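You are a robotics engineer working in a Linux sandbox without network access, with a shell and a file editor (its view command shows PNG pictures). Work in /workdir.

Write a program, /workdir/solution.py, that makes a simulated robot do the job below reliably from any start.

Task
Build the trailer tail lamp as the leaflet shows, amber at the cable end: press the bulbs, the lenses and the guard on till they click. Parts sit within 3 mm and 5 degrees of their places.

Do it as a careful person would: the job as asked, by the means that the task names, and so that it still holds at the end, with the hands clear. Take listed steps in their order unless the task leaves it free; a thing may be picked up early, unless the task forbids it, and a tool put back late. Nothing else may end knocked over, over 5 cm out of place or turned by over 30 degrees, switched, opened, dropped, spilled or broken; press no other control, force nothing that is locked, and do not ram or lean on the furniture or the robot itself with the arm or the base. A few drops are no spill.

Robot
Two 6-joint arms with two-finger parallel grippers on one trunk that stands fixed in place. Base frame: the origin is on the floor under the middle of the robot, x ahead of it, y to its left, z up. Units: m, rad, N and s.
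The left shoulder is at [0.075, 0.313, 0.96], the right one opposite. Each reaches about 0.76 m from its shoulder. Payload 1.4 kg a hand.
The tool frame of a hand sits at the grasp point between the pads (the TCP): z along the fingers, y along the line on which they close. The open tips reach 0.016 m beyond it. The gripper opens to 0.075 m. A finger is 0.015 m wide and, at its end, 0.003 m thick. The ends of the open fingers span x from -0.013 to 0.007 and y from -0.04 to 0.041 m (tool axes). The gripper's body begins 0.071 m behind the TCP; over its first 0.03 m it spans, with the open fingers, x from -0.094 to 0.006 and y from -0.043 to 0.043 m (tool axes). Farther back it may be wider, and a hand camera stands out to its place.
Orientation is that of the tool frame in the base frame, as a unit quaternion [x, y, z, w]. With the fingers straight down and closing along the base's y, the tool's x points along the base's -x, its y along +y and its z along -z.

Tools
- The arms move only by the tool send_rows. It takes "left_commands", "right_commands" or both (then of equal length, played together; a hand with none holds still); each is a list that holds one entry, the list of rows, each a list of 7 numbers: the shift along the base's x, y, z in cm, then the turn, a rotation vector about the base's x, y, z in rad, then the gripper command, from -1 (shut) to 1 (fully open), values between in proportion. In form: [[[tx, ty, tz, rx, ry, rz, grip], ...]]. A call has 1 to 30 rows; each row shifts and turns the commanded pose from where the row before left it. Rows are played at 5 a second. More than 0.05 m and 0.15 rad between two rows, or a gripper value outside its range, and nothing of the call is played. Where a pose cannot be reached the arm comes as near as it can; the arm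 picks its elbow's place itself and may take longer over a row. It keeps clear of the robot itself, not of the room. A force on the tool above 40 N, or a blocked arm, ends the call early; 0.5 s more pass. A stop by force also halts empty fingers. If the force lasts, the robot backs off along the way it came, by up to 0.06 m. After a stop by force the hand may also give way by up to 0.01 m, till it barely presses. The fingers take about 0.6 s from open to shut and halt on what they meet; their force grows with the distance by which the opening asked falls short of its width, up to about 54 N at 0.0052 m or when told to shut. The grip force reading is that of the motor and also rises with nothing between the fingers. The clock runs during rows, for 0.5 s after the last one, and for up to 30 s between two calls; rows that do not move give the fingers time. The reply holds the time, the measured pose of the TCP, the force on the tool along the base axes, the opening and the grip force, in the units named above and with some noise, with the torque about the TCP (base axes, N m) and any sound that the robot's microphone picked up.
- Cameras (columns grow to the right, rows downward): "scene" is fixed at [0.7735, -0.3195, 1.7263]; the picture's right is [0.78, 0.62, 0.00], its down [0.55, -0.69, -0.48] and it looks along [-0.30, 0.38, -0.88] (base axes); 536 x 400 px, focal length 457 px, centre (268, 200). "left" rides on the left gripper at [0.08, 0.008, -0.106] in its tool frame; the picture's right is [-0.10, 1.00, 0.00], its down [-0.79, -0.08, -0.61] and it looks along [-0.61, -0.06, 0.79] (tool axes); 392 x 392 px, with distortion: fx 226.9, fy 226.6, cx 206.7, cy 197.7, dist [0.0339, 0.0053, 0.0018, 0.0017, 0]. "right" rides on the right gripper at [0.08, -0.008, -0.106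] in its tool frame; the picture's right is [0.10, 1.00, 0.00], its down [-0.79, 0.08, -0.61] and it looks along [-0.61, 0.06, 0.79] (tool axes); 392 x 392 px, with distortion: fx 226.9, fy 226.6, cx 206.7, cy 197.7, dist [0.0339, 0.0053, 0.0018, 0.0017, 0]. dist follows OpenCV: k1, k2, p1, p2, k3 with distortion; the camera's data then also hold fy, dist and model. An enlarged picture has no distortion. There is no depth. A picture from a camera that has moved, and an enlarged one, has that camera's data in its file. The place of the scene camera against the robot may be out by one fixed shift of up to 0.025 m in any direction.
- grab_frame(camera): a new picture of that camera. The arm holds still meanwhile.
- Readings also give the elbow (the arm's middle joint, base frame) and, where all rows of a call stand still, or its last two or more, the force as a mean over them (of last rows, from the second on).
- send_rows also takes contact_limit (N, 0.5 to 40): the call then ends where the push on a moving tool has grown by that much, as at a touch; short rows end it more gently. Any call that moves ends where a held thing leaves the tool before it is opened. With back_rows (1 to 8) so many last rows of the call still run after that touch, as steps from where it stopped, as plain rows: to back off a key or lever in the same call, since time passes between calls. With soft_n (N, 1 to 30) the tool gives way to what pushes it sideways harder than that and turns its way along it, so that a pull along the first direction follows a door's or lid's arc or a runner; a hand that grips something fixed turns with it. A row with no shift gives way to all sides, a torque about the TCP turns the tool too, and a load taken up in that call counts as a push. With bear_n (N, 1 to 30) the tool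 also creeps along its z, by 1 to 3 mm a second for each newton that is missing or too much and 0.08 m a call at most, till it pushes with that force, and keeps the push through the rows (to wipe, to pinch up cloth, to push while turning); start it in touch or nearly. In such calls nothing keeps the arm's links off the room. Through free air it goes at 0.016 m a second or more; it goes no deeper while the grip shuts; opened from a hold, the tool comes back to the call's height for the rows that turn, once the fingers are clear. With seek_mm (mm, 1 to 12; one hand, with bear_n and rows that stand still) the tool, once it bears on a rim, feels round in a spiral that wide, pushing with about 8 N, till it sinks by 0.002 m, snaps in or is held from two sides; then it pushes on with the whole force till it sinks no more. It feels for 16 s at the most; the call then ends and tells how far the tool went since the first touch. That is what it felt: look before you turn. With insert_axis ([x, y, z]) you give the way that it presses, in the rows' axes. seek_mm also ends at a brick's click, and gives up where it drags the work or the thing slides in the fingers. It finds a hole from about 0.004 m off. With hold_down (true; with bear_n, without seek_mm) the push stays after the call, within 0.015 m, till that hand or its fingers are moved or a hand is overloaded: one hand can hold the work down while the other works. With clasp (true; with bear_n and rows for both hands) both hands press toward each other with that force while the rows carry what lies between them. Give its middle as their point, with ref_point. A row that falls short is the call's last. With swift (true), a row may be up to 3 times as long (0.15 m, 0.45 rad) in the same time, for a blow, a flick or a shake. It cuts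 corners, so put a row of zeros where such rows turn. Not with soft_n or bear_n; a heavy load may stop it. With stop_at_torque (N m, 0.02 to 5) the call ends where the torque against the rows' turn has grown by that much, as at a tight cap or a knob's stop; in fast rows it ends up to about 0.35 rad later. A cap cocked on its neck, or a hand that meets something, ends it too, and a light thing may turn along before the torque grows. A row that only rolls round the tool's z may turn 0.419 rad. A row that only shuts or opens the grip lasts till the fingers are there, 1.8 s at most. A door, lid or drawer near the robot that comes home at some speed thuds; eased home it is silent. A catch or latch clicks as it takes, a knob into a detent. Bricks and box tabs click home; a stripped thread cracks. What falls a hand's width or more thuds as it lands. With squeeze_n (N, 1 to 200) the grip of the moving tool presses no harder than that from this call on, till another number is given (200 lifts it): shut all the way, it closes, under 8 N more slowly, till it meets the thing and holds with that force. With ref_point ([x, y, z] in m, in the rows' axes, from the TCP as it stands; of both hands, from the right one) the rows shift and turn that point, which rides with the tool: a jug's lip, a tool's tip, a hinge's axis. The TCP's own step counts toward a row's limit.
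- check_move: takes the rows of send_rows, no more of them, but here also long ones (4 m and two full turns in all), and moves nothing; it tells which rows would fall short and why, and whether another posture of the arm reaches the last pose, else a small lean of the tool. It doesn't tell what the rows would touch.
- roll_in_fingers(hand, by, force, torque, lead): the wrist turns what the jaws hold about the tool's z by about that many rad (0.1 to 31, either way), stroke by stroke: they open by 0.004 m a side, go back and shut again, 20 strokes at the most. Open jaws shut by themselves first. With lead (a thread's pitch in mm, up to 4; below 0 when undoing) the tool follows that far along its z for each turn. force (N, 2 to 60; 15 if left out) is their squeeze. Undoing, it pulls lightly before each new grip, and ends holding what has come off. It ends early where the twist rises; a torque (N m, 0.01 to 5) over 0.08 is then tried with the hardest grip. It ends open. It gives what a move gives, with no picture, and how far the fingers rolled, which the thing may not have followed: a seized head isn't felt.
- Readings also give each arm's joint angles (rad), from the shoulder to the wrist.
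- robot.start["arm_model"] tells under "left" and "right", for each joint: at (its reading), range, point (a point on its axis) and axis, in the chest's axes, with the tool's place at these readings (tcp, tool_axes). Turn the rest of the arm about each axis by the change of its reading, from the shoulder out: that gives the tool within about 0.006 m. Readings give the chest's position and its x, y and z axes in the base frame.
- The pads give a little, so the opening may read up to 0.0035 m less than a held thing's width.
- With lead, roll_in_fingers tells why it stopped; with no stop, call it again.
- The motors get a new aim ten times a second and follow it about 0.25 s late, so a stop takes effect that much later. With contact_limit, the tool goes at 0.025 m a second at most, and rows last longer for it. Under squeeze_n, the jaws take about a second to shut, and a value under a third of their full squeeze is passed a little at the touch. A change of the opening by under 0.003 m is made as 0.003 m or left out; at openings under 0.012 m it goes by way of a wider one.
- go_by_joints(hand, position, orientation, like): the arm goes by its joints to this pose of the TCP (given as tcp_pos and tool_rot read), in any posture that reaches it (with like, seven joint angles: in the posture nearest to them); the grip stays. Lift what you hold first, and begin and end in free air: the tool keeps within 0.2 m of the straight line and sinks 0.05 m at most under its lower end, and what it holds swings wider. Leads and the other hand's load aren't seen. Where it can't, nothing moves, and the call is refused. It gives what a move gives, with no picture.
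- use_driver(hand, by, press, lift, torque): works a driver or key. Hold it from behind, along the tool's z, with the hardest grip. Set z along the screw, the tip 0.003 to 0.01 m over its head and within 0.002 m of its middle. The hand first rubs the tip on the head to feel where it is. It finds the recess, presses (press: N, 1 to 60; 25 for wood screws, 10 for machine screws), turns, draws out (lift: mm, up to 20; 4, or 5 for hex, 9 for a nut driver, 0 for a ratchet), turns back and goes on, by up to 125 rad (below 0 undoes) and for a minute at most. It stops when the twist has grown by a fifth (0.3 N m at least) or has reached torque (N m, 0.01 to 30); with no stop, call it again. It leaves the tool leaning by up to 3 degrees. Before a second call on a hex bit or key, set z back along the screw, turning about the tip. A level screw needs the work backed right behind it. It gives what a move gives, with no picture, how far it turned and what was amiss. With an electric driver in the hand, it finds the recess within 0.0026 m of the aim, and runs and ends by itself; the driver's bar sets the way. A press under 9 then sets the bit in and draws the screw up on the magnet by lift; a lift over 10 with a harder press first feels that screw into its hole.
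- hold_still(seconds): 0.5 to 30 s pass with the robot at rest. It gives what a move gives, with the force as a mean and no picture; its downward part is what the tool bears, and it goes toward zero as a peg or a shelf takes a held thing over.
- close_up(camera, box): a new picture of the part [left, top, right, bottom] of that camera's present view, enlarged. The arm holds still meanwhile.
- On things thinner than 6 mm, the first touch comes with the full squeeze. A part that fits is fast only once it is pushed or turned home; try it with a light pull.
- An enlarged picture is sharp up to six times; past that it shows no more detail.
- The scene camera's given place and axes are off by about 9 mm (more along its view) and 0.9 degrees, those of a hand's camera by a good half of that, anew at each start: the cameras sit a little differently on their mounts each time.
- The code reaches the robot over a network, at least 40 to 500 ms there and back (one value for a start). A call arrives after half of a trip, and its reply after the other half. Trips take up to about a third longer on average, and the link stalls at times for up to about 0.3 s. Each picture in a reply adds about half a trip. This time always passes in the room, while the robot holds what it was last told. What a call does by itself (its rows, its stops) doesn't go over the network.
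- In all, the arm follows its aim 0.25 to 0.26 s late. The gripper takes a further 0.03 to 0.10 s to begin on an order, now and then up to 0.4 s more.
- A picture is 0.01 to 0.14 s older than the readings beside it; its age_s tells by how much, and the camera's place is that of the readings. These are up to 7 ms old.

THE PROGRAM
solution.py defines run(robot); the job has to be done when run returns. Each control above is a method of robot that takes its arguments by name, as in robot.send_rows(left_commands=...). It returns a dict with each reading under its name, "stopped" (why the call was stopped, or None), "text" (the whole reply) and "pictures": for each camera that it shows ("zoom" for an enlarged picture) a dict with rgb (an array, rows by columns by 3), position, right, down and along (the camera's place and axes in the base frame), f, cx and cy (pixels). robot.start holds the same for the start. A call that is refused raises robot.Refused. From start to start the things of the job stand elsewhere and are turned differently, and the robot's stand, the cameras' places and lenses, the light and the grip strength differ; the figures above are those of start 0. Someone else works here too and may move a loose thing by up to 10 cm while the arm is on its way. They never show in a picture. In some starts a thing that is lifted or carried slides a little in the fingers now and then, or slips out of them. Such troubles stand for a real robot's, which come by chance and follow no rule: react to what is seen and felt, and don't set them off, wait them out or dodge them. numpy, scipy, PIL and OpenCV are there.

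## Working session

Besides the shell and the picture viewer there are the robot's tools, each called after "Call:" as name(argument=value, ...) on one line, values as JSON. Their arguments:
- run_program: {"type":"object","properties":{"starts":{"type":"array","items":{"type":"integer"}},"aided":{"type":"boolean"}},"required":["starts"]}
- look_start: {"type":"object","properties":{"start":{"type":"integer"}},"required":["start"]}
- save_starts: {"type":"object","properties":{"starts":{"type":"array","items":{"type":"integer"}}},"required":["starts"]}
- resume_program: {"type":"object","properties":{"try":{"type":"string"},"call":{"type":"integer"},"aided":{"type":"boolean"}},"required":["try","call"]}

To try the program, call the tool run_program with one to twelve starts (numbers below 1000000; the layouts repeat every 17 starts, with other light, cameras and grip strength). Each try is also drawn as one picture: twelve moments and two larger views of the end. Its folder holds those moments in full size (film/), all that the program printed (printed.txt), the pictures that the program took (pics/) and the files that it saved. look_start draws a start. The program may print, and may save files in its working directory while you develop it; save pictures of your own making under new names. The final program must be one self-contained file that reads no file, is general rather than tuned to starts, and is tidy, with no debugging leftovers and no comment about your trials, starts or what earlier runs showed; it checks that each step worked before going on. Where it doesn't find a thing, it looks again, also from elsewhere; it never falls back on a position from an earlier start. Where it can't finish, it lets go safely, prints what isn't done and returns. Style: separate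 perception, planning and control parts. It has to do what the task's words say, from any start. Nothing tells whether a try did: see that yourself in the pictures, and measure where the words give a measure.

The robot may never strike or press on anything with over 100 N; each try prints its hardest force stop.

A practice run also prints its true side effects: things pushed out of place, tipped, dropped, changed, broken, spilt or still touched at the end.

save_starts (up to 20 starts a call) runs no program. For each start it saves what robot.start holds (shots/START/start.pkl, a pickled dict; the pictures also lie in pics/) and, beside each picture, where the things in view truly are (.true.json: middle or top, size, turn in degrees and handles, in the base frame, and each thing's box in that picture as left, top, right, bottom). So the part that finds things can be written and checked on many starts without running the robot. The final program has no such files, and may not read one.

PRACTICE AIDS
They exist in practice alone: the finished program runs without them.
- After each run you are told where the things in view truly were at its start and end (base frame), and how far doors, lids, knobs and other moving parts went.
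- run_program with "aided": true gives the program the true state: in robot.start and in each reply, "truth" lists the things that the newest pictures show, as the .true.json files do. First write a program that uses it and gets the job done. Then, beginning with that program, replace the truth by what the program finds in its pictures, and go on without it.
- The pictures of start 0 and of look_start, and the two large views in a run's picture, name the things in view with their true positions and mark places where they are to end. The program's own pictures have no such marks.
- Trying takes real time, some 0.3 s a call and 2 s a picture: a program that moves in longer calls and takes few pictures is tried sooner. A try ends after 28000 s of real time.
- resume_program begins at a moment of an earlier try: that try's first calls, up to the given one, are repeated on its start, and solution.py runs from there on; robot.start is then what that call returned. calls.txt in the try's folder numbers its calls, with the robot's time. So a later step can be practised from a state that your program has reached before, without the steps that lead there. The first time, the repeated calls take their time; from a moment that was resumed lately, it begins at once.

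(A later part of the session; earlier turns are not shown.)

View /workdir/v/a.png

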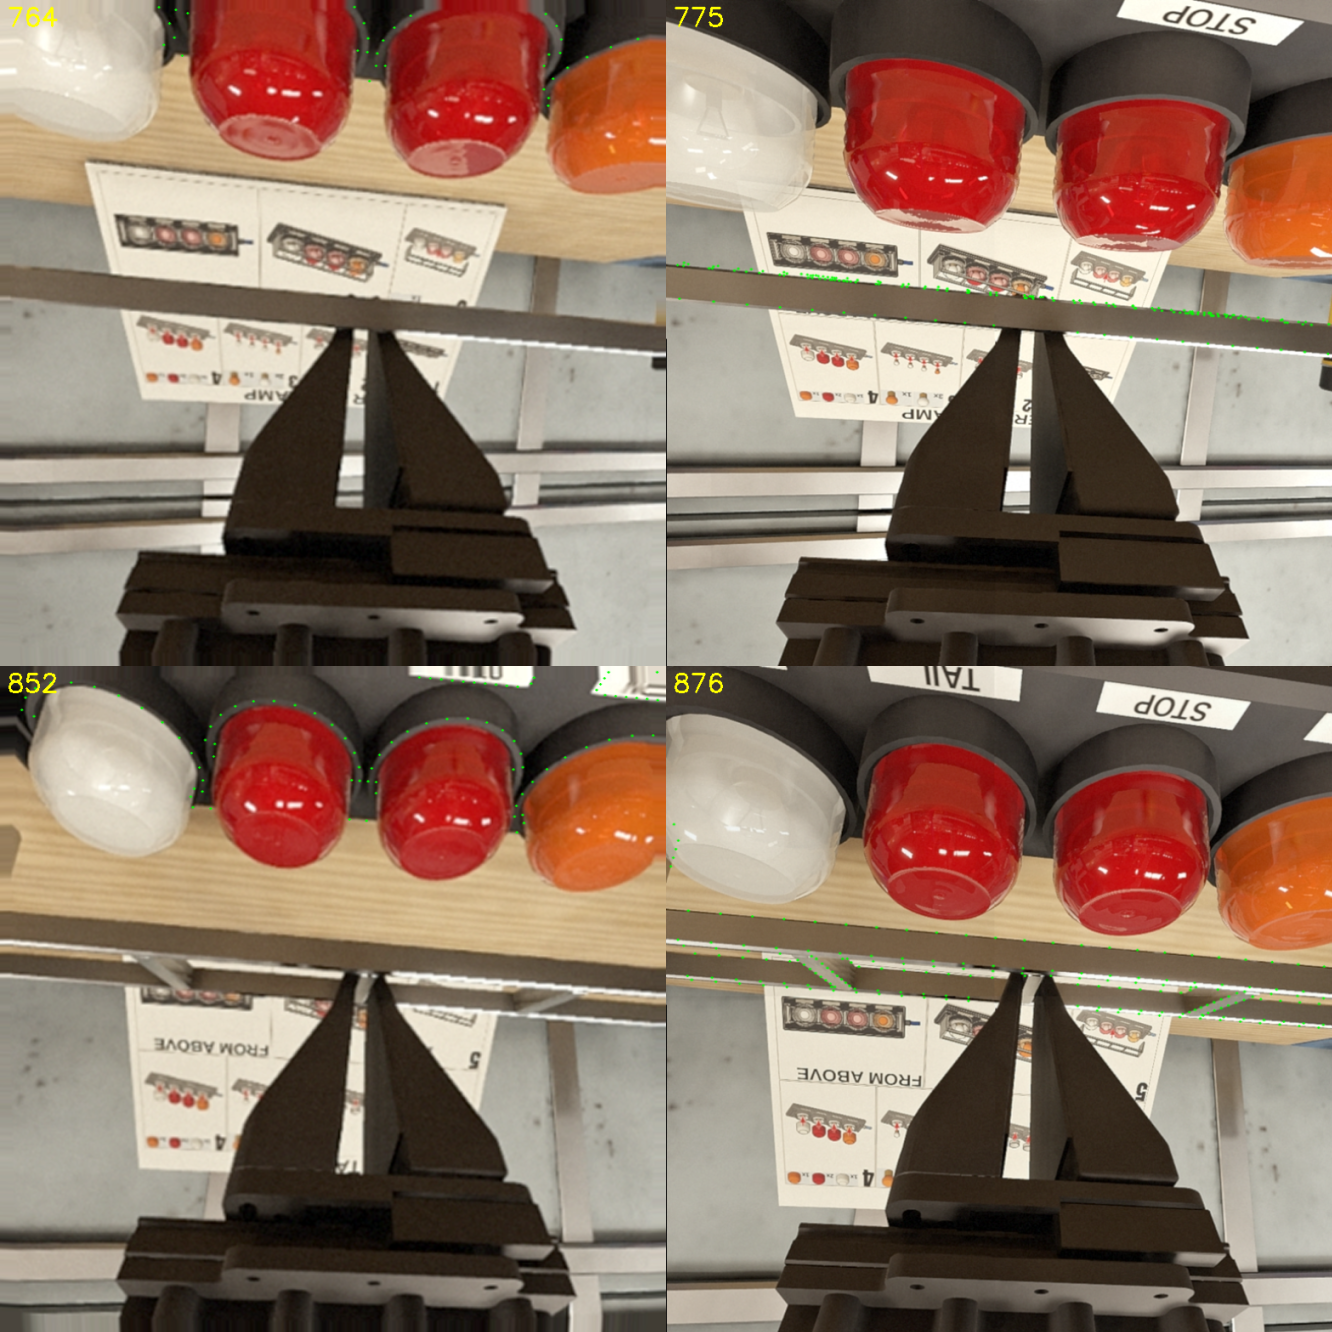

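```bash
cd /workdir; cat src/p4b_planner.py
```

```text
# ======================================================================================================
# Planning, 2: how each part is held, and how it gets to its seat
# ======================================================================================================

@dataclass(frozen=True, eq=False)
class Hold:
    tcp: np.ndarray     # in the part's frame
    width: float        # of the part between the pads
    opening: float      # of the jaws, as they come and go
    cost: float = 0.0
    upright: float = -2.0   # the least cosine of the part's lean at which the fingers can come straight down to it
    bank: float = 0.45      # the greatest sine of the hand's lean to one side


def hold(span, height, tilt, along, depth, cost=0.0, lean=np.eye(3)):
    """The hold in which the part's axis, at this height, lies at (along, 0, depth) in the tool frame."""
    tcp = pose(lean @ hand_rot(0, np.radians(tilt)), UP * height) @ pose(at=(-along, 0, -depth))
    return Hold(tcp, *span, cost + min(0.6, 0.2 * ((tilt - 15) / 30) ** 2))


def tip_middle(tilt):
    """Where across the pads to take a thing, so that a leaning hand's lower corner does not reach far below it."""
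    return np.interp(tilt, (-30, 0, 30), (-0.007, -0.002, 0.002))


def presses(top, lean=np.eye(3)):
    return [hold((0, 0), top, tilt, 0.005 if tilt < 10 else 0.0065, 0.016, 0.015 * tilt, lean) for tilt in (8, 18, 30, 42)]


def around_cap(globe_hold, slack):
    """A hold on a bulb's globe, widened and centred so that the fingers also pass by its cap."""
    cap = np.concatenate([ring(np.interp(z, *np.transpose(Bulb.CAP)[::-1]), z, 16)[:, :3]
                          for z in np.linspace(Bulb.FOOT, Bulb.NECK, 12)])
    x, y, z = apply(inverse(globe_hold.tcp), cap).T
    beside = (z < FINGER[0, 0]) & (x < FINGER_FRONT) & (x > np.interp(-z, -FINGER[:, 0], FINGER[:, 1]))
    low, high = y[beside].min(initial=-Bulb.RADIUS), y[beside].max(initial=Bulb.RADIUS)
    return Hold(globe_hold.tcp @ pose(at=(0, (low + high) / 2, 0)), high - low, high - low + slack,
                globe_hold.cost + min(1.5, 150 * (high - low - 2 * Bulb.RADIUS)))


def bulb_holds():
    """Holds on the globe. The steep ones take a lying bulb at one lean of the hand and stand it up at the other.

    The shallow ones are for a bulb that sits low in a well.
    """
    holds = [hold((0.024, 0.034), 0, tilt, -0.004 if tilt > 0 else 0, 0.011, 0.03 * abs(skew) + 0.4 * (tilt < -20),
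                  rot_x(np.radians(skew)))
             for tilt in (-35, -31, -27, -12, 0, 15, 30, 45, 50, 55, 62) for skew in (-22, -11, 0, 11, 22)]
    shallow = [hold((0.024, 0.034), 0, 0, -0.003, 0.013, 3, rot_y(np.radians(lean)) @ rot_z(azimuth))
               for lean, count in ((0, 1), (20, 6), (35, 10)) for azimuth in circle(count)]
    return [each for each in holds + shallow if around_cap(each, 0).width < 0.028]


def lying_bulb_holds():
    """Holds for a bulb that lies in a tight place: askew or from end to end, at the pads' edge, with little slack.

    Also for one that stands on its crown: the more the hand leans, the farther it can then tip the bulb over.
    """
    for tilt, along in itertools.product((-30, -20, -10, 5, 25, 45), (-0.008, -0.003, 0.003)):
        sine, cosine = np.sin(np.radians(tilt)), np.cos(np.radians(tilt))
        depth = FINGER[0, 0] - (0.0085 - max((FINGER_FRONT - along) * sine, (FINGER[0, 1] - along) * sine)) / cosine
        if depth >= 0.0135:
            continue
        yield hold((0.024, 0.034), 0, tilt, along, depth, 2 - abs(tilt - 10) / 20 + 0.5 * (along != -0.003), rot_y(np.pi))
        for azimuth, (slack, price) in itertools.product(circle(32), ((0.01, 0), (0.006, 0.8))):
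            cost = price + 0.5 * (along != -0.003) + 1.7 * abs(np.sin(azimuth))
            yield around_cap(hold((0, 0), 0, tilt, along, depth, cost, rot_y(Bulb.LEAN) @ rot_z(azimuth)), slack)


def fallen_holds(span, depth, middle, foot):
    """Holds at these heights for a part that is on its side or upside down. The nearer to upright they bring it, the better."""
    for (turn, height), tilt in itertools.product(((-90, middle), (90, middle), (180, foot)), TILTS):
        both = (turn + tilt + 179) % 360 - 179
        yield hold(span, height, both, tip_middle(tilt), depth, 0.04 * max(0, both - TILTS[-1], TILTS[0] - both))


ACROSS = rot_z(np.pi / 2)
TILTS = (-35, -28, -20, -10, 0, 12, 22, 32, 42, 50, 56)
# The guard is taken by its middle crossbar, with the fingers midway between its rails; less deep if it lies on a lens.
CROSSBAR_HOLDS = [replace(hold((0.006, 0.024), 0.057, *place, lean=ACROSS), upright=0.78) for place in (
    (-10, -0.0066, 0.0105, 0), (0, -0.006, 0.0095, 0), (10, -0.004, 0.011, 0), (20, -0.0024, 0.012, 0.1),
    (30, -0.001, 0.012, 0.5), (35, 0, 0.0118, 0.6), (40, 0.001, 0.0115, 0.7), (45, 0.0021, 0.0108, 0.8),
    (50, 0.0033, 0.01, 0.9), (54, 0.0039, 0.009, 1), (58, 0.0045, 0.0078, 1.1), (0, -0.004, 0.016, 3))]
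# On its side, it is taken by its upper rail. The hand that stands it up then lies on its side.
RAIL_HOLDS = [replace(hold((0.0098, opening), 0.057, tilt, -0.003, 0.024, 2 - bank, rot_x(np.pi / 2) @ rot_z(turn)), bank=bank)
              for tilt in (-15, 0, 15, 30, 45) for turn in circle(2) for opening, bank in ((0.052, 0.8), (0.026, 0.3))]
WITHDRAWAL = pose(at=(0, 0, -0.055))    # that gets the lower finger out from under it
# A lens that is too far for any hold is drawn nearer by its top; the hand reaches farthest when it lies on its side.
# The finger hooks over the top's far edge. Where it falls short of that, it lies flat on the top, and partly slides.
DRAGS = [Hold(pose(hand_rot(0, np.radians(tilt)) @ rot_z(roll * np.pi / 2), (beyond, 0, Lens.HEIGHT))
              @ pose(at=(0.003, 0.003 * roll, -FINGER[0, 0])), 0, 0, 0.04 * (tilt - 55) + 400 * (0.026 - beyond))
         for tilt, beyond in (*itertools.product((55, 62, 68, 72, 76), (0.026, 0.022)), (84, 0.012), (84, 0)) for roll in (-1, 1)]


@dataclass(frozen=True, eq=False)
class Method:
    """How a kind of part is fitted. Heights are those of its origin in the housing's frame."""
    release: float      # where it is let go
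    entry: float        # where it is lined up, just clear of its seat's rim
    squeeze: float
    holds: list
    spare_holds: list   # only good for laying it down elsewhere
    presses: list       # the shut fingers on its top
    turns: np.ndarray   # about its own axis, that make no difference


METHODS = {
    REFLECTOR: Method(0.029, 0.039, 20, [hold((0.046, 0.059), 0.0185, tilt, tip_middle(tilt), 0.01) for tilt in TILTS],
                      [*fallen_holds((0.046, 0.059), 0.01, 0.011, 0.0035),
                       *(hold((0.046, 0.059), *rim, -0.003, 0.0145, 8) for rim in ((0.02, 0), (0.002, 180)))], [], circle(72)),
    BULB: Method(0.054, 0.065, 15, bulb_holds(), list(lying_bulb_holds()), presses(Bulb.RADIUS), circle(72)),
    LENS: Method(0.025, 0.045, 25,
                 [hold((0.056, 0.07), 0.026, tilt, tip_middle(tilt) / 2, 0.007) for tilt in TILTS]
                 + [hold((0.054, 0.07), 0.036, 59, -0.004, 0.008, 1)],
                 list(fallen_holds((0.056, 0.07), 0.007, 0.02, 0.018)), presses(Lens.HEIGHT), circle(72)),
    GUARD: Method(0.021, 0.038, 40, CROSSBAR_HOLDS, RAIL_HOLDS, presses(Guard.HEIGHT, ACROSS), circle(2))}


@dataclass
class Move:
    """A way for one arm to meet a part: the part's pose, turned about its own axis to suit, and the hold."""
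    cost: float
    side: str
    part: np.ndarray
    hold: Hold

    @property
    def tcp(self):
        return self.part @ self.hold.tcp


def cheapest(moves):
    return min((move for move in moves if move.cost < np.inf), key=lambda move: move.cost, default=None)


class Planner:
    RELAY = 2.5     # the cost of setting a part down and taking it anew

    def __init__(self, bench, models):
        self.bench, self.models = bench, models
        self.failures = []      # hand poses that did not work

    def relief(self, but=()):
        return Relief(self.bench.bulk(but) + ([] if self.bench.stock(LEAFLET) else self.leaflet_room()))

    def behind_housing(self):
        """The housing's frame, turned so that y runs away from the robot."""
        housing = self.bench.housing.pose
        return housing @ pose(rot_z(0 if housing[:2, 1] @ housing[:2, 3] > 0 else np.pi))

    def leaflet_room(self):
        """The places behind the housing in which the leaflet may stand, for as long as it has not been seen."""
        places = self.behind_housing() @ pose(at=[(x, y, 0) for x in (-0.2, 0, 0.2) for y in (0.15, 0.25)])
        seen = np.reshape([thing.middle for thing in self.bench.loose], (-1, 3))
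        return [LEAFLET.solids[0].placed(m) for m in places if (LEAFLET.solids[0].distance(apply(inverse(m), seen)) > 0.04).all()]

    def penalty(self, side, tcp):
        """What it costs to use an arm that is not calibrated, or hand poses like those that have failed."""
        cost = 0.0 if self.models[side].ready else 3.0
        for failed_side, failed in self.failures:
            distance, angle = gap(tcp, failed)
            cost = cost + (failed_side == side) * (distance < 0.04) * np.maximum(0, 1.2 - 2 * angle)
        return cost

    def options(self, side, relief, method, holds, poses):
        """For each pose of a part (all lying alike) and each hold: the least cost, and the part's pose turned to suit."""
        turns = pose(rot_z(method.turns))
        grips = turns @ np.array([each.tcp for each in holds])[:, None]
        widths, uprights, banks = np.transpose([(each.opening, each.upright, each.bank) for each in holds])
        first = poses[0] @ grips
        lowest = apply(first, finger_points(widths[:, None], (0.016,)))[..., 2].min(-1)
        h, t = np.nonzero((lowest > BENCH_Z + 0.002) & (first[..., 2, 2] < -0.3)
                          & (np.abs(first[..., 2, 1]) < banks[:, None]) & (poses[0, 2, 2] > uprights[:, None]))
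        table = np.full((len(poses), *grips.shape[:2]), np.inf)
        for row, m in zip(table, poses):
            tcp = m @ grips[h, t]
            row[h, t] = working_cost(relief, self.models[side], tcp, widths[h]) + 2 * np.abs(tcp[:, 2, 1]) + self.penalty(side, tcp)
        return table.min(2), poses[:, None] @ turns[table.argmin(2)]

    def transfers(self, relief, method, poses, seat):
        """For each arm, pose of the part and hold: the cost of taking it and putting it straight on its seat."""
        costs = {}
        for side in SIDES:
            put = self.options(side, relief, method, method.holds, seat[None])[0][0]
            useful = np.nonzero(put < np.inf)[0]
            costs[side] = np.full((len(poses), len(put)), np.inf)
            if len(useful):
                holds = [method.holds[k] for k in useful]
                costs[side][:, useful] = (self.options(side, relief, method, holds, poses)[0]
                                          + put[useful] + [each.cost for each in holds])
        return costs

    def free_spots(self, relief, count=14):
        """Free places among the things, spread evenly, from the one nearest to the housing on."""
        centre = self.bench.housing.pose[:3, 3]
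        points = centre + np.array([*itertools.product(*[np.arange(-0.45, 0.45, 0.02)] * 2, [0.0])])
        points = points[(self.bench.beyond_ground(points) < -0.01) & (relief.headroom(points[:, None], 0.06) > -0.001)]
        away = np.linalg.norm(points - centre, axis=1)
        spots = []
        while len(points) and len(spots) < count:
            spots.append(points[away.argmin()])
            apart = np.linalg.norm(points - spots[-1], axis=1) > 0.08
            points, away = points[apart], away[apart]
        return spots

    def relays(self, relief, part, seat):
        """Ways to lay a part down, as stacks of poses that lie alike, each with the cost of going on to its seat."""
        method, spots = METHODS[part.shape], self.free_spots(relief)
        if part.shape is BULB:
            ways = [BULB.rests[1::2]]
        else:
            ways = [part.shape.rests] + ([part.shape.falls[1][::3]] if part.pose[2, 2] < -0.5 else [])
        for rests in ways if spots and part.shape is not GUARD else []:
            poses = (pose(at=spots)[:, None] @ np.array(rests)).reshape(-1, 4, 4)
            onward = np.min([costs.min(1) for costs in self.transfers(relief, method, poses, seat).values()], axis=0)
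            onward += self.RELAY + 2 * gap(poses, seat)[0]
            if (onward < np.inf).any():
                yield poses[onward < np.inf], onward[onward < np.inf]

    def fetch(self, parts, seat):
        """The part that is easiest to bring to a seat, and the move that takes it; None if there is none."""
        if not parts:
            return None
        method, choices = METHODS[parts[0].shape], []
        reliefs = [self.relief(but=[part]) for part in parts]
        for part, relief in zip(parts, reliefs):
            for side, costs in self.transfers(relief, method, part.pose[None], seat).items():
                choices.append((costs.min(), part, relief, side, method.holds[costs.argmin()]))
        if min(choice[0] for choice in choices) > self.RELAY + 2:
            relays = list(self.relays(self.relief(), parts[0], seat))
            for (part, relief), side in itertools.product(zip(parts, reliefs), SIDES):
                holds = method.holds + method.spare_holds
                take = self.options(side, relief, method, holds, part.pose[None])[0][0] + [each.cost for each in holds]
                easiest = [k for k in np.argsort(take)[:8] if take[k] < np.inf]
                holds = [holds[k] for k in easiest]
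                for poses, onward in relays if holds else []:
                    costs = (self.options(side, relief, method, holds, poses)[0] + onward[:, None]).min(0) + take[easiest]
                    choices.append((costs.min(), part, relief, side, holds[costs.argmin()]))
        cost, part, relief, side, chosen = min(choices, key=lambda choice: choice[0])
        if cost == np.inf:
            return None
        turned_part = self.options(side, relief, method, [chosen], part.pose[None])[1][0, 0]
        return part, Move(cost, side, turned_part, chosen)

    def drag(self, lenses):
        """A far lens, the move that sets shut fingers on it, and the shift that draws it nearer; None if there is none."""
        choices = []
        for lens, side, swerve in itertools.product(lenses, SIDES, (0, -0.5, 0.5)):
            way = (ARM_FOOT[side] - lens.middle) * (1, 1, 0)
            if np.linalg.norm(way) < 0.68 or lens.pose[2, 2] < 0.9:
                continue
            relief, shift = self.relief(but=[lens]), rot_z(swerve) @ unit(way) * 0.06
            if relief.headroom(lens.pose[:3, 3] + np.outer((0.5, 1), shift), Lens.RADIUS + 0.006) > -0.001:
                for m, each in itertools.product(pose(rot_z(heading(-way) + np.linspace(-0.6, 0.6, 7)), lens.pose[:3, 3]), DRAGS):
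                    tcp = shifted(m @ each.tcp, np.outer((0, 0.5, 1), shift))
                    cost = working_cost(relief, self.models[side], tcp, np.zeros(3)).max() + self.penalty(side, tcp[0])
                    choices.append((lens, Move(cost + each.cost + abs(swerve), side, m, each), shift))
        return min((choice for choice in choices if choice[1].cost < np.inf), key=lambda choice: choice[1].cost, default=None)

    def meet(self, part, holds, but=()):
        """The easiest move that meets a part in one of these holds; None if there is none."""
        relief, moves = self.relief(but=[part, *but]), []
        for side in SIDES:
            costs, poses = self.options(side, relief, METHODS[part.shape], holds, part.pose[None])
            moves += [Move(cost + each.cost, side, m, each) for cost, m, each in zip(costs[0], poses[0], holds)]
        return cheapest(moves)

    def take(self, part, but=()):
        return self.meet(part, METHODS[part.shape].holds + METHODS[part.shape].spare_holds, but)

    def remove(self, parts):
        """The first of these parts that can be taken in any hold, and the move that takes it; None if there is none."""
        return next(((part, move) for part in parts for move in [self.take(part)] if move), None)

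    def clear_away(self, parts):
        """A neighbour that keeps the hands from one of the parts, and the move that takes it; None if there is none."""
        return self.remove(other for part in parts if self.take(part) is None
                           for other in self.bench.parts_near(part.middle, 0.1) if other not in parts and self.take(part, but=[other]))

    def put(self, side, part, held, seat):
        """The move that puts a held part on its seat. If need be, the fingers may come to touch what is round it."""
        costs, poses = self.options(side, self.relief(), METHODS[part.shape], [held], shifted(seat, np.outer((0, 0.0035), UP)))
        costs = costs[:, 0] + (0, 1.5)
        return Move(costs.min(), side, pose(poses[costs.argmin(), 0, :3, :3], seat[:3, 3]), held)

    def lay_down(self, side, part, held, seat):
        """The move that lays a held part where it is best taken anew; None if there is none."""
        method, relief, moves = METHODS[part.shape], self.relief(), []
        for poses, onward in self.relays(relief, part, seat):
            costs, turned_poses = self.options(side, relief, method, [held], poses)
            costs = costs[:, 0] + onward
            moves.append(Move(costs.min(), side, turned_poses[costs.argmin(), 0], held))
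        return cheapest(moves)

    def set_aside(self, side, part, held):
        """The move that lets a held part go just over the bench, as nearly at rest as the hold allows; None if there is none."""
        relief, points = self.relief(), part.shape.points
        if part.shape is GUARD and abs(held.tcp[2, 1]) > 0.7:
            leans, tcps = np.r_[np.linspace(-0.3, 0.3, 7), -np.pi / 2, np.pi / 2], [held.tcp, held.tcp @ WITHDRAWAL]
            turns = rot_z(circle(36))[:, None] @ rot_x(leans)
        else:
            turns, tcps = hand_rot(circle(36)[:, None], np.radians(TILTS)) @ held.tcp[:3, :3].T, [held.tcp]
        poses = pose(turns.reshape(-1, 3, 3))
        lowest = apply(poses, points)[..., 2].min(1)
        drop = np.maximum(0, lowest + 0.003 - finger_ends(poses @ held.tcp, held.opening)[..., 2].min(1))
        lean = np.abs(np.arccos(np.clip(poses[:, 2, 2], -1, 1)) - np.arccos(part.shape.rests[-1][2, 2]))
        moves = []
        for spot in [*self.free_spots(relief), part.pose[:3, 3]]:
            placed = shifted(poses, (*spot[:2], BENCH_Z) + np.outer(drop - lowest, UP))
            costs = np.max([working_cost(relief, self.models[side], placed @ tcp, np.full(len(poses), held.opening))
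                            for tcp in tcps], axis=0)
            for margin, price in ((0.004, np.inf), (0.012, 4), (0.03, 2), (0.05, 1)):
                costs[relief.headroom(apply(placed, points), margin) < -0.001] += price
            costs += 10 * lean + 300 * drop + self.penalty(side, placed @ held.tcp)
            costs += 200 * np.maximum(0, self.bench.beyond_ground(apply(placed, points)).max(1) - 0.03)
            moves.append(Move(costs.min(), side, placed[costs.argmin()], held))
        return cheapest(moves)

    def press(self, part):
        """The move that sets shut fingers on a part's top; None if there is none."""
        return self.meet(part, METHODS[part.shape].presses)

    def chances(self, shapes):
        """How likely it is that a missing thing of one of these shapes is at each point of the search grid."""
        bench, chances = self.bench, 0
        for shape in shapes:
            hints, spread = [thing.middle for thing in bench.lost if thing.shape is shape], 0.07
            if not hints and shape in (LEAFLET, GUARD, BLOCK, BULB):
                hints = [apply(self.behind_housing(), (0, {LEAFLET: 0.25, GUARD: 0.11}.get(shape, -0.11), 0))]
                spread = 0.1
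            elif not hints:
                hints, spread = [thing.middle for thing in [bench.housing, *bench.stock(shape)]], 0.13
            prior = np.exp(-np.linalg.norm(SEARCH_GRID[:, None] - hints, axis=2).min(1) / spread)
            chances = chances + prior / prior.sum()
        free = Relief(bench.solids(but=bench.stock(GUARD))).headroom(SEARCH_GRID[:, None], 0.01) > -0.03
        return chances * free * 0.1 ** bench.looks

    def viewpoint(self, points, weights, sides=SIDES, used=()):
        """The arm and the posture that see most of some weighted points, unlike the camera places already used.

        Also the middle of what is looked at. None if there is no such posture.
        """
        near = np.linalg.norm(points[:, None] - points, axis=2) < 0.11
        near = near[(near @ weights).argmax()]
        middle, relief, choices = np.average(points[near], 0, weights[near]), self.relief(), []
        for side in sides:
            model = self.models[side]
            for q in viewpoints(relief, model, middle, np.array([0.26, 0.32, 0.38, 0.45])):
                camera = model.camera(q)
                worth = weights @ clearness(camera, points, [solid.placed(model.foot) for solid in TRUNK[:1]])
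                worth *= 0.5 ** sum(np.linalg.norm(camera[:3, 3] - eye) < 0.1 for eye in used)
                choices.append((worth * (1 if model.ready else 0.2), side, q))
        return (*max(choices, key=lambda choice: choice[0])[1:], middle) if choices else None

    def sighting_postures(self, side, start, count):
        """Postures, as unlike as can be, from which the housing is seen; in the order of a short tour from start."""
        relief, model = self.relief(), self.models[side]
        points = apply(self.bench.housing.pose, [(x, 0, 0.03) for x in (-0.07, 0, 0.07)])
        pool = np.concatenate([viewpoints(relief, model, point, np.array([0.2, 0.24, 0.28])) for point in points])
        chosen = [start]
        for _ in range(min(count, len(pool))):
            apart = np.linalg.norm((pool[:, None] - chosen) * (1.5, 1.2, 1, 1, 1, 0.7), axis=2).min(1)
            chosen.append(pool[apart.argmax()])
        tour = [chosen.pop(0)]
        while chosen:
            tour.append(chosen.pop(np.linalg.norm(np.array(chosen) - tour[-1], axis=1).argmin()))
        return tour[1:]
```

```bash
cd /workdir; cat dev/logs.py; cat src/p3a_camera.py
```

```text
from lib import *
import json
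def pic(run,n):
    f=glob.glob(f'/workdir/runs/{run}/pics/{n:03d}_*.json')[0]
    d=json.load(open(f));d['rgb']=cv2.imread(f[:-4]+'png')[...,::-1];return d
_idx={}
def numbers(run):
    "call number -> picture number"
    if run not in _idx:
        p=sorted({int(os.path.basename(f).split('_')[0]) for f in glob.glob(f'/workdir/runs/{run}/pics/*.json')}-{0})
        c=[int(l.split()[0]) for l in open(f'/workdir/runs/{run}/calls.txt') if l.split()[-1] in('close_up','grab_frame')]
        _idx[run]=dict(zip(c[len(c)-len(p):],p))
    return _idx[run]
SH={s.name:s for s in (HOUSING,BLOCK,LEAFLET,REFLECTOR,LENS,BULB,GUARD)}
def view_at(run,e,tiles=None):
    N=numbers(run);tiles=tiles or ((4 if e.get('shape')=='guard' and e['cam']!='scene' and run>'042' and all(e['call']-k in N for k in range(4)) else 1) if 'search' not in e else 9 if e['cam']=='scene' else 4)
    if e['call'] not in N: return None
    ps=[pic(run,N[e['call']-k]) for k in range(tiles)][::-1]
    v=View(stitch(ps) if tiles>1 else ps[0]);v.locate(e['eye']);v.blinds=[Solid(*b) for b in e['blinds']];return v
def solids_at(e,but=None):
    return [s for n,m in e['things'] if not(n==e.get('shape') and gap(m,e['fit'])[0]<.02) for s in Thing(SH[n],m).solids]

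# ======================================================================================================
# Perception, 1: pictures, and fitting the outline of a shape to them
# ======================================================================================================

# From the logarithms of red, green and blue to redness, blueness and (with less weight) brightness.
HUE_AXES = np.float32([[0.5, -0.25, 0.06], [-0.5, -0.25, 0.06], [0, 0.5, 0.06]])
EDGE_BORDER = 70
BLOOM = 0.45    # pixels by which a bright area looks wider than it is


def given_pose(picture):
    u, _, v = np.linalg.svd(np.array([picture["right"], picture["down"], picture["along"]], float).T)
    return pose(u @ v, picture["position"])


def stitch(tiles):
    """One picture from enlarged parts of a camera's view."""
    f = min(tile["f"] for tile in tiles)
    spans = [(np.array([[0, 0], tile["rgb"].shape[1::-1]]) - (tile["cx"], tile["cy"])) * f / tile["f"] for tile in tiles]
    low, high = np.min(spans, (0, 1)), np.max(spans, (0, 1))
    rgb = np.zeros((*np.floor(high - low).astype(int)[::-1], 3), np.uint8)
    for tile, span in zip(tiles, spans):
        k = f / tile["f"]
        corner = np.maximum(np.floor(span[0] - low).astype(int), 0)
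        part = rgb[corner[1]:int(span[1, 1] - low[1]) + 1, corner[0]:int(span[1, 0] - low[0]) + 1]
        part[:] = cv2.warpAffine(np.ascontiguousarray(tile["rgb"], np.uint8),
                                 np.c_[k * np.eye(2), span[0] - low - corner + (k - 1) / 2], part.shape[1::-1],
                                 flags=cv2.INTER_CUBIC, borderMode=cv2.BORDER_REPLICATE)
    return dict(tiles[0], rgb=rgb, f=f, cx=-low[0], cy=-low[1])


def edge_maps(image, contrast):
    """An image's slopes, and its edges as the cosine and sine of twice their direction; all saturate."""
    gy, gx = np.gradient(np.atleast_3d(cv2.GaussianBlur(image, (0, 0), 0.8)) / contrast, axis=(0, 1))
    xx, yy, xy = (np.einsum("ijk,ijk->ij", a, b) for a, b in ((gx, gx), (gy, gy), (gx, gy)))
    energy = xx + yy + 0.25
    return np.tanh(gx[..., 0] / 3), np.tanh(gy[..., 0] / 3), (xx - yy) / energy, 2 * xy / energy


class View:
    """An undistorted picture, with its camera's pose and the bodies of the hand that stand in it."""

    def __init__(self, picture, arm=None, q=None, blinds=()):
        self.given, self.arm, self.q, self.blinds = given_pose(picture), arm, q, blinds
        self.f = picture["f"]
        self.centre = np.array([picture["cx"], picture["cy"]]) - 0.5
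        self.rgb = np.ascontiguousarray(picture["rgb"], np.uint8)
        self.size = np.array(self.rgb.shape[1::-1])
        if picture.get("dist") is not None:
            lens = np.array([[self.f, 0, self.centre[0]], [0, picture["fy"], self.centre[1]], [0, 0, 1]])
            ideal = np.array([[self.f, 0, self.centre[0]], [0, self.f, self.centre[1]], [0, 0, 1]])
            maps = cv2.initUndistortRectifyMap(lens, np.array(picture["dist"], float), None, ideal,
                                               tuple(map(int, self.size)), cv2.CV_32FC1)
            self.rgb = cv2.remap(self.rgb, *maps, cv2.INTER_CUBIC, borderMode=cv2.BORDER_REPLICATE)
        light = np.log(self.rgb.astype(np.float32) + 20)
        self.maps = {"grey": np.sqrt(self.rgb.astype(np.float32) / 255).mean(2), "colour": light @ HUE_AXES}
        self.known_edges = {}
        self.locate(self.given if arm is None else arm.camera(q))

    def locate(self, camera):
        self.pose, self.from_world, self.eye = camera, inverse(camera), camera[:3, 3]

    def project(self, points):
        c = apply(self.from_world, points)
        return self.f * c[..., :2] / np.maximum(c[..., 2:], 1e-3) + self.centre

    def rays(self, pixels):
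        flat = (np.asarray(pixels, float) - self.centre) / self.f
        return unit(np.concatenate([flat, np.ones_like(flat[..., :1])], -1)) @ self.pose[:3, :3].T

    def at_height(self, pixels, z):
        rays = self.rays(pixels)
        return self.eye + rays * (z - self.eye[2]) / np.minimum(rays[..., 2:], -1e-3)

    def scale(self, point):
        """Pixels per metre at a point."""
        return self.f / max(apply(self.from_world, point)[2], 0.02)

    def detail(self, points):
        """Pixels per metre at points of a level plane, along the way in which it is foreshortened."""
        return self.f * (self.eye - points)[..., 2] / ((self.eye - points) ** 2).sum(-1)

    def shows(self, points, solids=(), border=3):
        pixels, local = self.project(points), apply(self.from_world, points)
        seen = ((pixels > border) & (pixels < self.size - 1 - border)).all(1) & (local[:, 2] > 0.02)
        for solid in self.blinds:
            seen[seen] = ~solid.hides(local[seen], np.zeros(3))
        for solid in solids:
            seen[seen] = ~solid.hides(points[seen], self.eye)
        return seen

    def sample(self, name, pixels):
        pixels = pixels.astype(np.float32)
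        return cv2.remap(self.maps[name], pixels[..., 0], pixels[..., 1], cv2.INTER_LINEAR,
                         borderMode=cv2.BORDER_REPLICATE)

    def edges(self, name, shrink, contrast):
        """The edge maps of a shrunk map, with a border."""
        if (name, shrink, contrast) not in self.known_edges:
            image = cv2.resize(self.maps[name], None, fx=shrink, fy=shrink, interpolation=cv2.INTER_AREA)
            self.known_edges[name, shrink, contrast] = [np.pad(m, EDGE_BORDER) for m in edge_maps(image, contrast)]
        return self.known_edges[name, shrink, contrast]


# An outline is an array with one row per point: its place, its tangent, and the way to its brighter side
# (zero if either side may be the brighter).

def ring(radius, z, count, outward=0, x=0.0):
    out = rot_z(circle(count))[..., 0]
    return np.c_[out * radius + (x, 0, z), np.cross(UP, out), out * outward]


def line(a, b, count, bright=(0, 0, 0)):
    a, b = np.array(a, float), np.array(b, float)
    t = 0.05 + 0.9 * (np.arange(count)[:, None] + 0.5) / count
    return np.c_[a + t * (b - a), np.tile(unit(b - a), (count, 1)), np.tile(bright, (count, 1))]


def oblong(xs, ys, z, counts, outward=0):
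    return np.concatenate(
        [line((xs[0], y, z), (xs[1], y, z), counts[0], (0, s * outward, 0)) for y, s in zip(ys, (-1, 1))]
        + [line((x, ys[0], z), (x, ys[1], z), counts[1], (s * outward, 0, 0)) for x, s in zip(xs, (-1, 1))])


def silhouette(profile, eye, step):
    """The outline, as seen from the eye, of a convex body of revolution given by (radius, height) pairs."""
    points = np.concatenate([ring(r, z, 48)[:, :3] for r, z in profile])
    along = unit(points.mean(0) - eye)
    right = unit(np.cross(along, np.eye(3)[np.abs(along).argmin()]))
    local = (points - eye) @ np.array([right, np.cross(along, right), along]).T
    flat = local[:, :2] / local[:, 2:] * local[:, 2].mean()
    corners = ConvexHull(flat).vertices
    corners = np.r_[corners, corners[0]]
    way = np.r_[0, np.cumsum(np.linalg.norm(np.diff(flat[corners], axis=0), axis=1))]
    marks = np.arange(step / 2, way[-1], step)
    here, ahead = (np.array([np.interp(s, way, column) for column in points[corners].T]).T for s in (marks, marks + 1e-4))
    return np.c_[here, unit(ahead - here), 0 * here]


def facing(outline, eye, least=0.0):
    """The points of a ring that have the eye on their outer side, or on their darker side if they have one."""
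    out = np.where(outline[:, 6:].any(), -outline[:, 6:], np.cross(outline[:, 3:6], UP))
    return outline[(unit(eye - outline[:, :3]) * out).sum(1) > least]


def unhidden(outline, solids, eye):
    for solid in solids:
        outline = outline[~solid.hides(outline[:, :3], eye)]
    return outline


def find_edges(view, name, pixels, normals, signs, reach):
    """For each pixel, the offset along its normal of the best edge within reach, and that edge's slope."""
    step = max(0.5, reach / 16)
    s = np.arange(-reach - 4 * step, reach + 4.01 * step, step)
    along = pixels[:, None] + s[None, :, None] * normals[:, None]
    across = max(1.5, 2 * step) * normals[:, None, ::-1] * (1, -1)
    profile = sum(view.sample(name, along + k * across) for k in (-1, 0, 1)) / 3
    slope = ndimage.gaussian_filter1d(profile, 1.4, axis=1, order=1) / step
    if slope.ndim == 3:
        slope = np.linalg.norm(slope, axis=2)
    else:
        slope = np.where(signs[:, None] == 0, np.abs(slope), slope * signs[:, None])
    inner = slope[:, 1:-1]
    merit = np.maximum(inner, 0) ** 0.7 * np.exp(-0.5 * (s[1:-1] / (0.6 * reach + 0.5)) ** 2)
    merit[(inner < slope[:, :-2]) | (inner <= slope[:, 2:])] = 0
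    rows, best = np.arange(len(pixels)), merit.argmax(1) + 1
    a, b, c = slope[rows, best - 1], slope[rows, best], slope[rows, best + 1]
    offset = s[best] + step * np.clip(0.5 * (a - c) / np.minimum(a - 2 * b + c, -1e-9), -1, 1)
    return offset, np.where(merit.max(1) > 0, b * 2 * step, 0)


def outline_in(view, shape, m, solids):
    """The visible points of a shape's outline at pose m: their places in it, pixels, normals and bright sides."""
    outline = shape.outline(apply(inverse(m), view.eye))
    points, tangents, brights = np.split(outline[view.shows(apply(m, outline[:, :3]), solids)], 3, axis=1)
    pixels = view.project(apply(m, points))
    normals = unit(view.project(apply(m, points + 1e-4 * tangents)) - pixels)[:, ::-1] * (-1, 1)
    bright = view.project(apply(m, points + 1e-4 * brights)) - pixels
    return points, pixels, normals, np.sign(np.round((bright * normals).sum(1), 9))


@dataclass
class Fit:
    pose: np.ndarray
    covariance: np.ndarray
    support: float      # the share of the visible outline that lies on edges of the picture
    quality: float = 0.0    # also weighs how well the edges' directions agree, and how much is in view


def fit_outline(view, shape, start, spread, reaches, solids, prior, jaws=None):
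    """Moves a shape from start till its outline lies on the picture's edges.

    spread: how far the pose may be from prior, as three shifts and three turns in the axes of the world or the jaws.
    reaches: how far to look for edges in each round, in metres at the shape.
    """
    root = np.kron(np.eye(2), (prior if jaws is None else inverse(jaws) @ prior)[:3, :3]) / np.array(spread)[:, None]
    m, stiffness, swell = start, np.eye(7), 0.0     # the seventh unknown: how far outside the outline the edges seem to be
    stiffness[:6, :6] = root.T @ root
    for reach in reaches:
        points, pixels, normals, signs = outline_in(view, shape, m, solids)
        if len(points) < 12:
            return Fit(m, np.linalg.inv(stiffness)[:6, :6], 0.0)
        scale = view.scale(apply(m, points.mean(0)))
        outward = np.sign(((pixels - view.project(apply(m, shape.middle))) * normals).sum(1)) * shape.edge_doubt(points) * scale
        pixels, width = pixels + (swell * outward)[:, None] * normals, max(1.5, reach * scale)
        offsets, slopes = find_edges(view, shape.map, pixels, normals, signs, width)
        targets = pixels + (offsets + BLOOM * signs)[:, None] * normals
        strength, noise = np.clip(slopes / shape.contrast, 0, 1), max(0.35, 0.2 * width)
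        for _ in range(4):
            error, jacobian = edge_errors(view, m, points, targets, normals)
            error, jacobian = error + swell * outward, np.c_[jacobian, outward]
            weight = strength ** 2 / (noise ** 2 + error ** 2) / 4
            information = stiffness + jacobian.T @ (jacobian * weight[:, None])
            pull = stiffness @ np.r_[untwist(inverse(prior) @ m), swell] + jacobian.T @ (weight * error)
            step = -np.linalg.solve(information, pull)
            m, swell = m @ twist(step), swell + step[6]
    return Fit(m, np.linalg.inv(information)[:6, :6], np.mean((np.abs(error) < max(0.8, 0.35 * width)) & (strength > 0.4)))


def edge_errors(view, m, points, targets, normals):
    """The distances in pixels of a shape's points from their edges, and how they change with its pose."""
    local = view.from_world @ m
    c = apply(local, points)
    flat = c[:, :2] / c[:, 2:]
    error = ((view.f * flat + view.centre - targets) * normals).sum(1)
    gradient = (view.f / c[:, 2:] * np.c_[normals, -(flat * normals).sum(1)]) @ local[:3, :3]
    return error, np.c_[gradient, np.cross(points, gradient)]


def outline_shift(view, shape, a, b, solids):
    """How far a shape's edges at pose b are from those at pose a, as a root mean square in metres at the shape."""
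    points, pixels, normals, _ = outline_in(view, shape, a, solids)
    return np.sqrt(np.mean(edge_errors(view, b, points, pixels, normals)[0] ** 2)) / view.scale(apply(a, shape.middle))


def slide_outline(view, shape, m, reach, solids, pitch=0.00125):
    """Slides a shape's outline along the picture's axes by up to reach, in steps of pitch; gives the best pose and its merit."""
    points, pixels, normals, signs = outline_in(view, shape, m, solids)
    if len(points) < 12:
        return m, 0.0
    centre = apply(m, points.mean(0))
    shrink = min(1.0, 0.7 ** round(-np.log(pitch * view.scale(centre)) / np.log(0.7)))
    span = np.minimum(np.broadcast_to(reach, 2) * view.scale(centre) * shrink + 1, EDGE_BORDER - 1).astype(int)
    slope_x, slope_y, cosine, sine = view.edges(shape.map, shrink, shape.contrast)
    merit = 0
    for (u, v), (nx, ny), sign in zip(np.round((pixels + 0.5) * shrink - 0.5).astype(int) + EDGE_BORDER, normals, signs):
        window = np.s_[v - span[1]:v + span[1] + 1, u - span[0]:u + span[0] + 1]
        if sign:
            merit = merit + sign * (nx * slope_x[window] + ny * slope_y[window])
        else:
            merit = merit + (nx * nx - ny * ny) * cosine[window] + 2 * nx * ny * sine[window]
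    shift = (np.array(np.unravel_index(merit.argmax(), merit.shape))[::-1] - span) / shrink
    turn = turn_between(centre - view.eye, view.rays(view.project(centre) + shift))
    return pose(at=view.eye) @ pose(turn) @ pose(at=-view.eye) @ m, merit.max() / len(points)


def best_fit(view, shape, starts, reach, spread, solids=(), finest=0.001, favour=0.0, jaws=None):
    """Slides a shape from each of several poses, and fits it from the two that do best. The middle one is ahead by favour.

    jaws: the pose of the fingers, if they hold it. It cannot then be off towards either of them.
    """
    ways = np.array([jaws is None, 1.0])
    slid = [(*slide_outline(view, shape, m, reach * ways, solids), m, favour * (k == len(starts) // 2))
            for k, m in enumerate(starts)]
    fits = []
    for m, _, start, lead in sorted(slid, key=lambda each: -each[1] - 2 * each[3])[:2]:
        fit = fit_outline(view, shape, m, spread, (0.003, 0.002, 0.0015, 0.001, finest), solids, start, jaws)
        if finest < 0.001:      # edges that run side by side may have been taken for one another
            m = slide_outline(view, shape, pose(start[:3, :3], fit.pose[:3, 3]), 0.003 * ways, solids, 0.0005)[0]
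            second = fit_outline(view, shape, m, spread, (0.001, 0.001, finest, finest), solids, start, jaws)
            fit = second if second.support > fit.support + 0.05 else fit
        merit = slide_outline(view, shape, fit.pose, 0, solids)[1]
        outline = shape.outline(apply(inverse(fit.pose), view.eye))
        in_view = view.shows(apply(fit.pose, outline[:, :3]), solids).sum()
        fit.quality = (fit.support + merit) / 2 * min(1.0, in_view / min(0.6 * len(outline), 200))
        fits.append((fit.quality + lead, fit))
    return max(fits, key=lambda each: each[0])[1]


def match_plan(view, plan, centre, radius, yaws, count, solids=()):
    """The poses at which the picture, laid flat at the plan's height, looks most like the plan."""
    half = int(radius / plan.step) + plan.image.shape[1] // 2
    lens = np.array([[view.f, 0, view.centre[0]], [0, view.f, view.centre[1]], [0, 0, 1]])
    grid = np.array([[plan.step, 0, -half * plan.step], [0, plan.step, -half * plan.step], [0, 0, plan.height], [0, 0, 1]])
    blur = 0.7 * plan.step * view.f / (1.4 * (view.eye[2] - BENCH_Z))
    blurred = cv2.GaussianBlur(view.maps["colour"], (0, 0), max(0.5, blur))
    peaks = []
    for yaw in yaws:
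        frame = on_bench(*centre[:2], yaw)
        flat = cv2.warpPerspective(blurred, lens @ (view.from_world @ frame)[:3] @ grid, (2 * half, 2 * half),
                                   flags=cv2.WARP_INVERSE_MAP | cv2.INTER_LINEAR, borderMode=cv2.BORDER_REPLICATE)
        merit = plan.match(flat)
        rows, columns = np.nonzero((merit > 0.15) & (merit == cv2.dilate(merit, np.ones((7, 7), np.uint8))))
        middles = (np.c_[columns, rows] + np.array(plan.image.shape[1::-1]) // 2 - half) * plan.step
        poses = frame @ pose(at=np.c_[middles, 0 * rows])
        seen = view.shows(poses[:, :3, 3] + UP * plan.height) & (np.hypot(*middles.T) < radius)
        peaks += zip(merit[rows, columns][seen], poses[seen])
    poses = np.reshape([m for _, m in sorted(peaks, key=lambda peak: -peak[0])[:40 * count]], (-1, 4, 4))
    best = []
    for m in poses[view.shows(poses[:, :3, 3] + UP * plan.height, solids)]:
        if not any(np.less(gap(m, other), (0.015, 0.2)).all() for other in best):
            best.append(m)
            if len(best) == count:
                break
    return best
```

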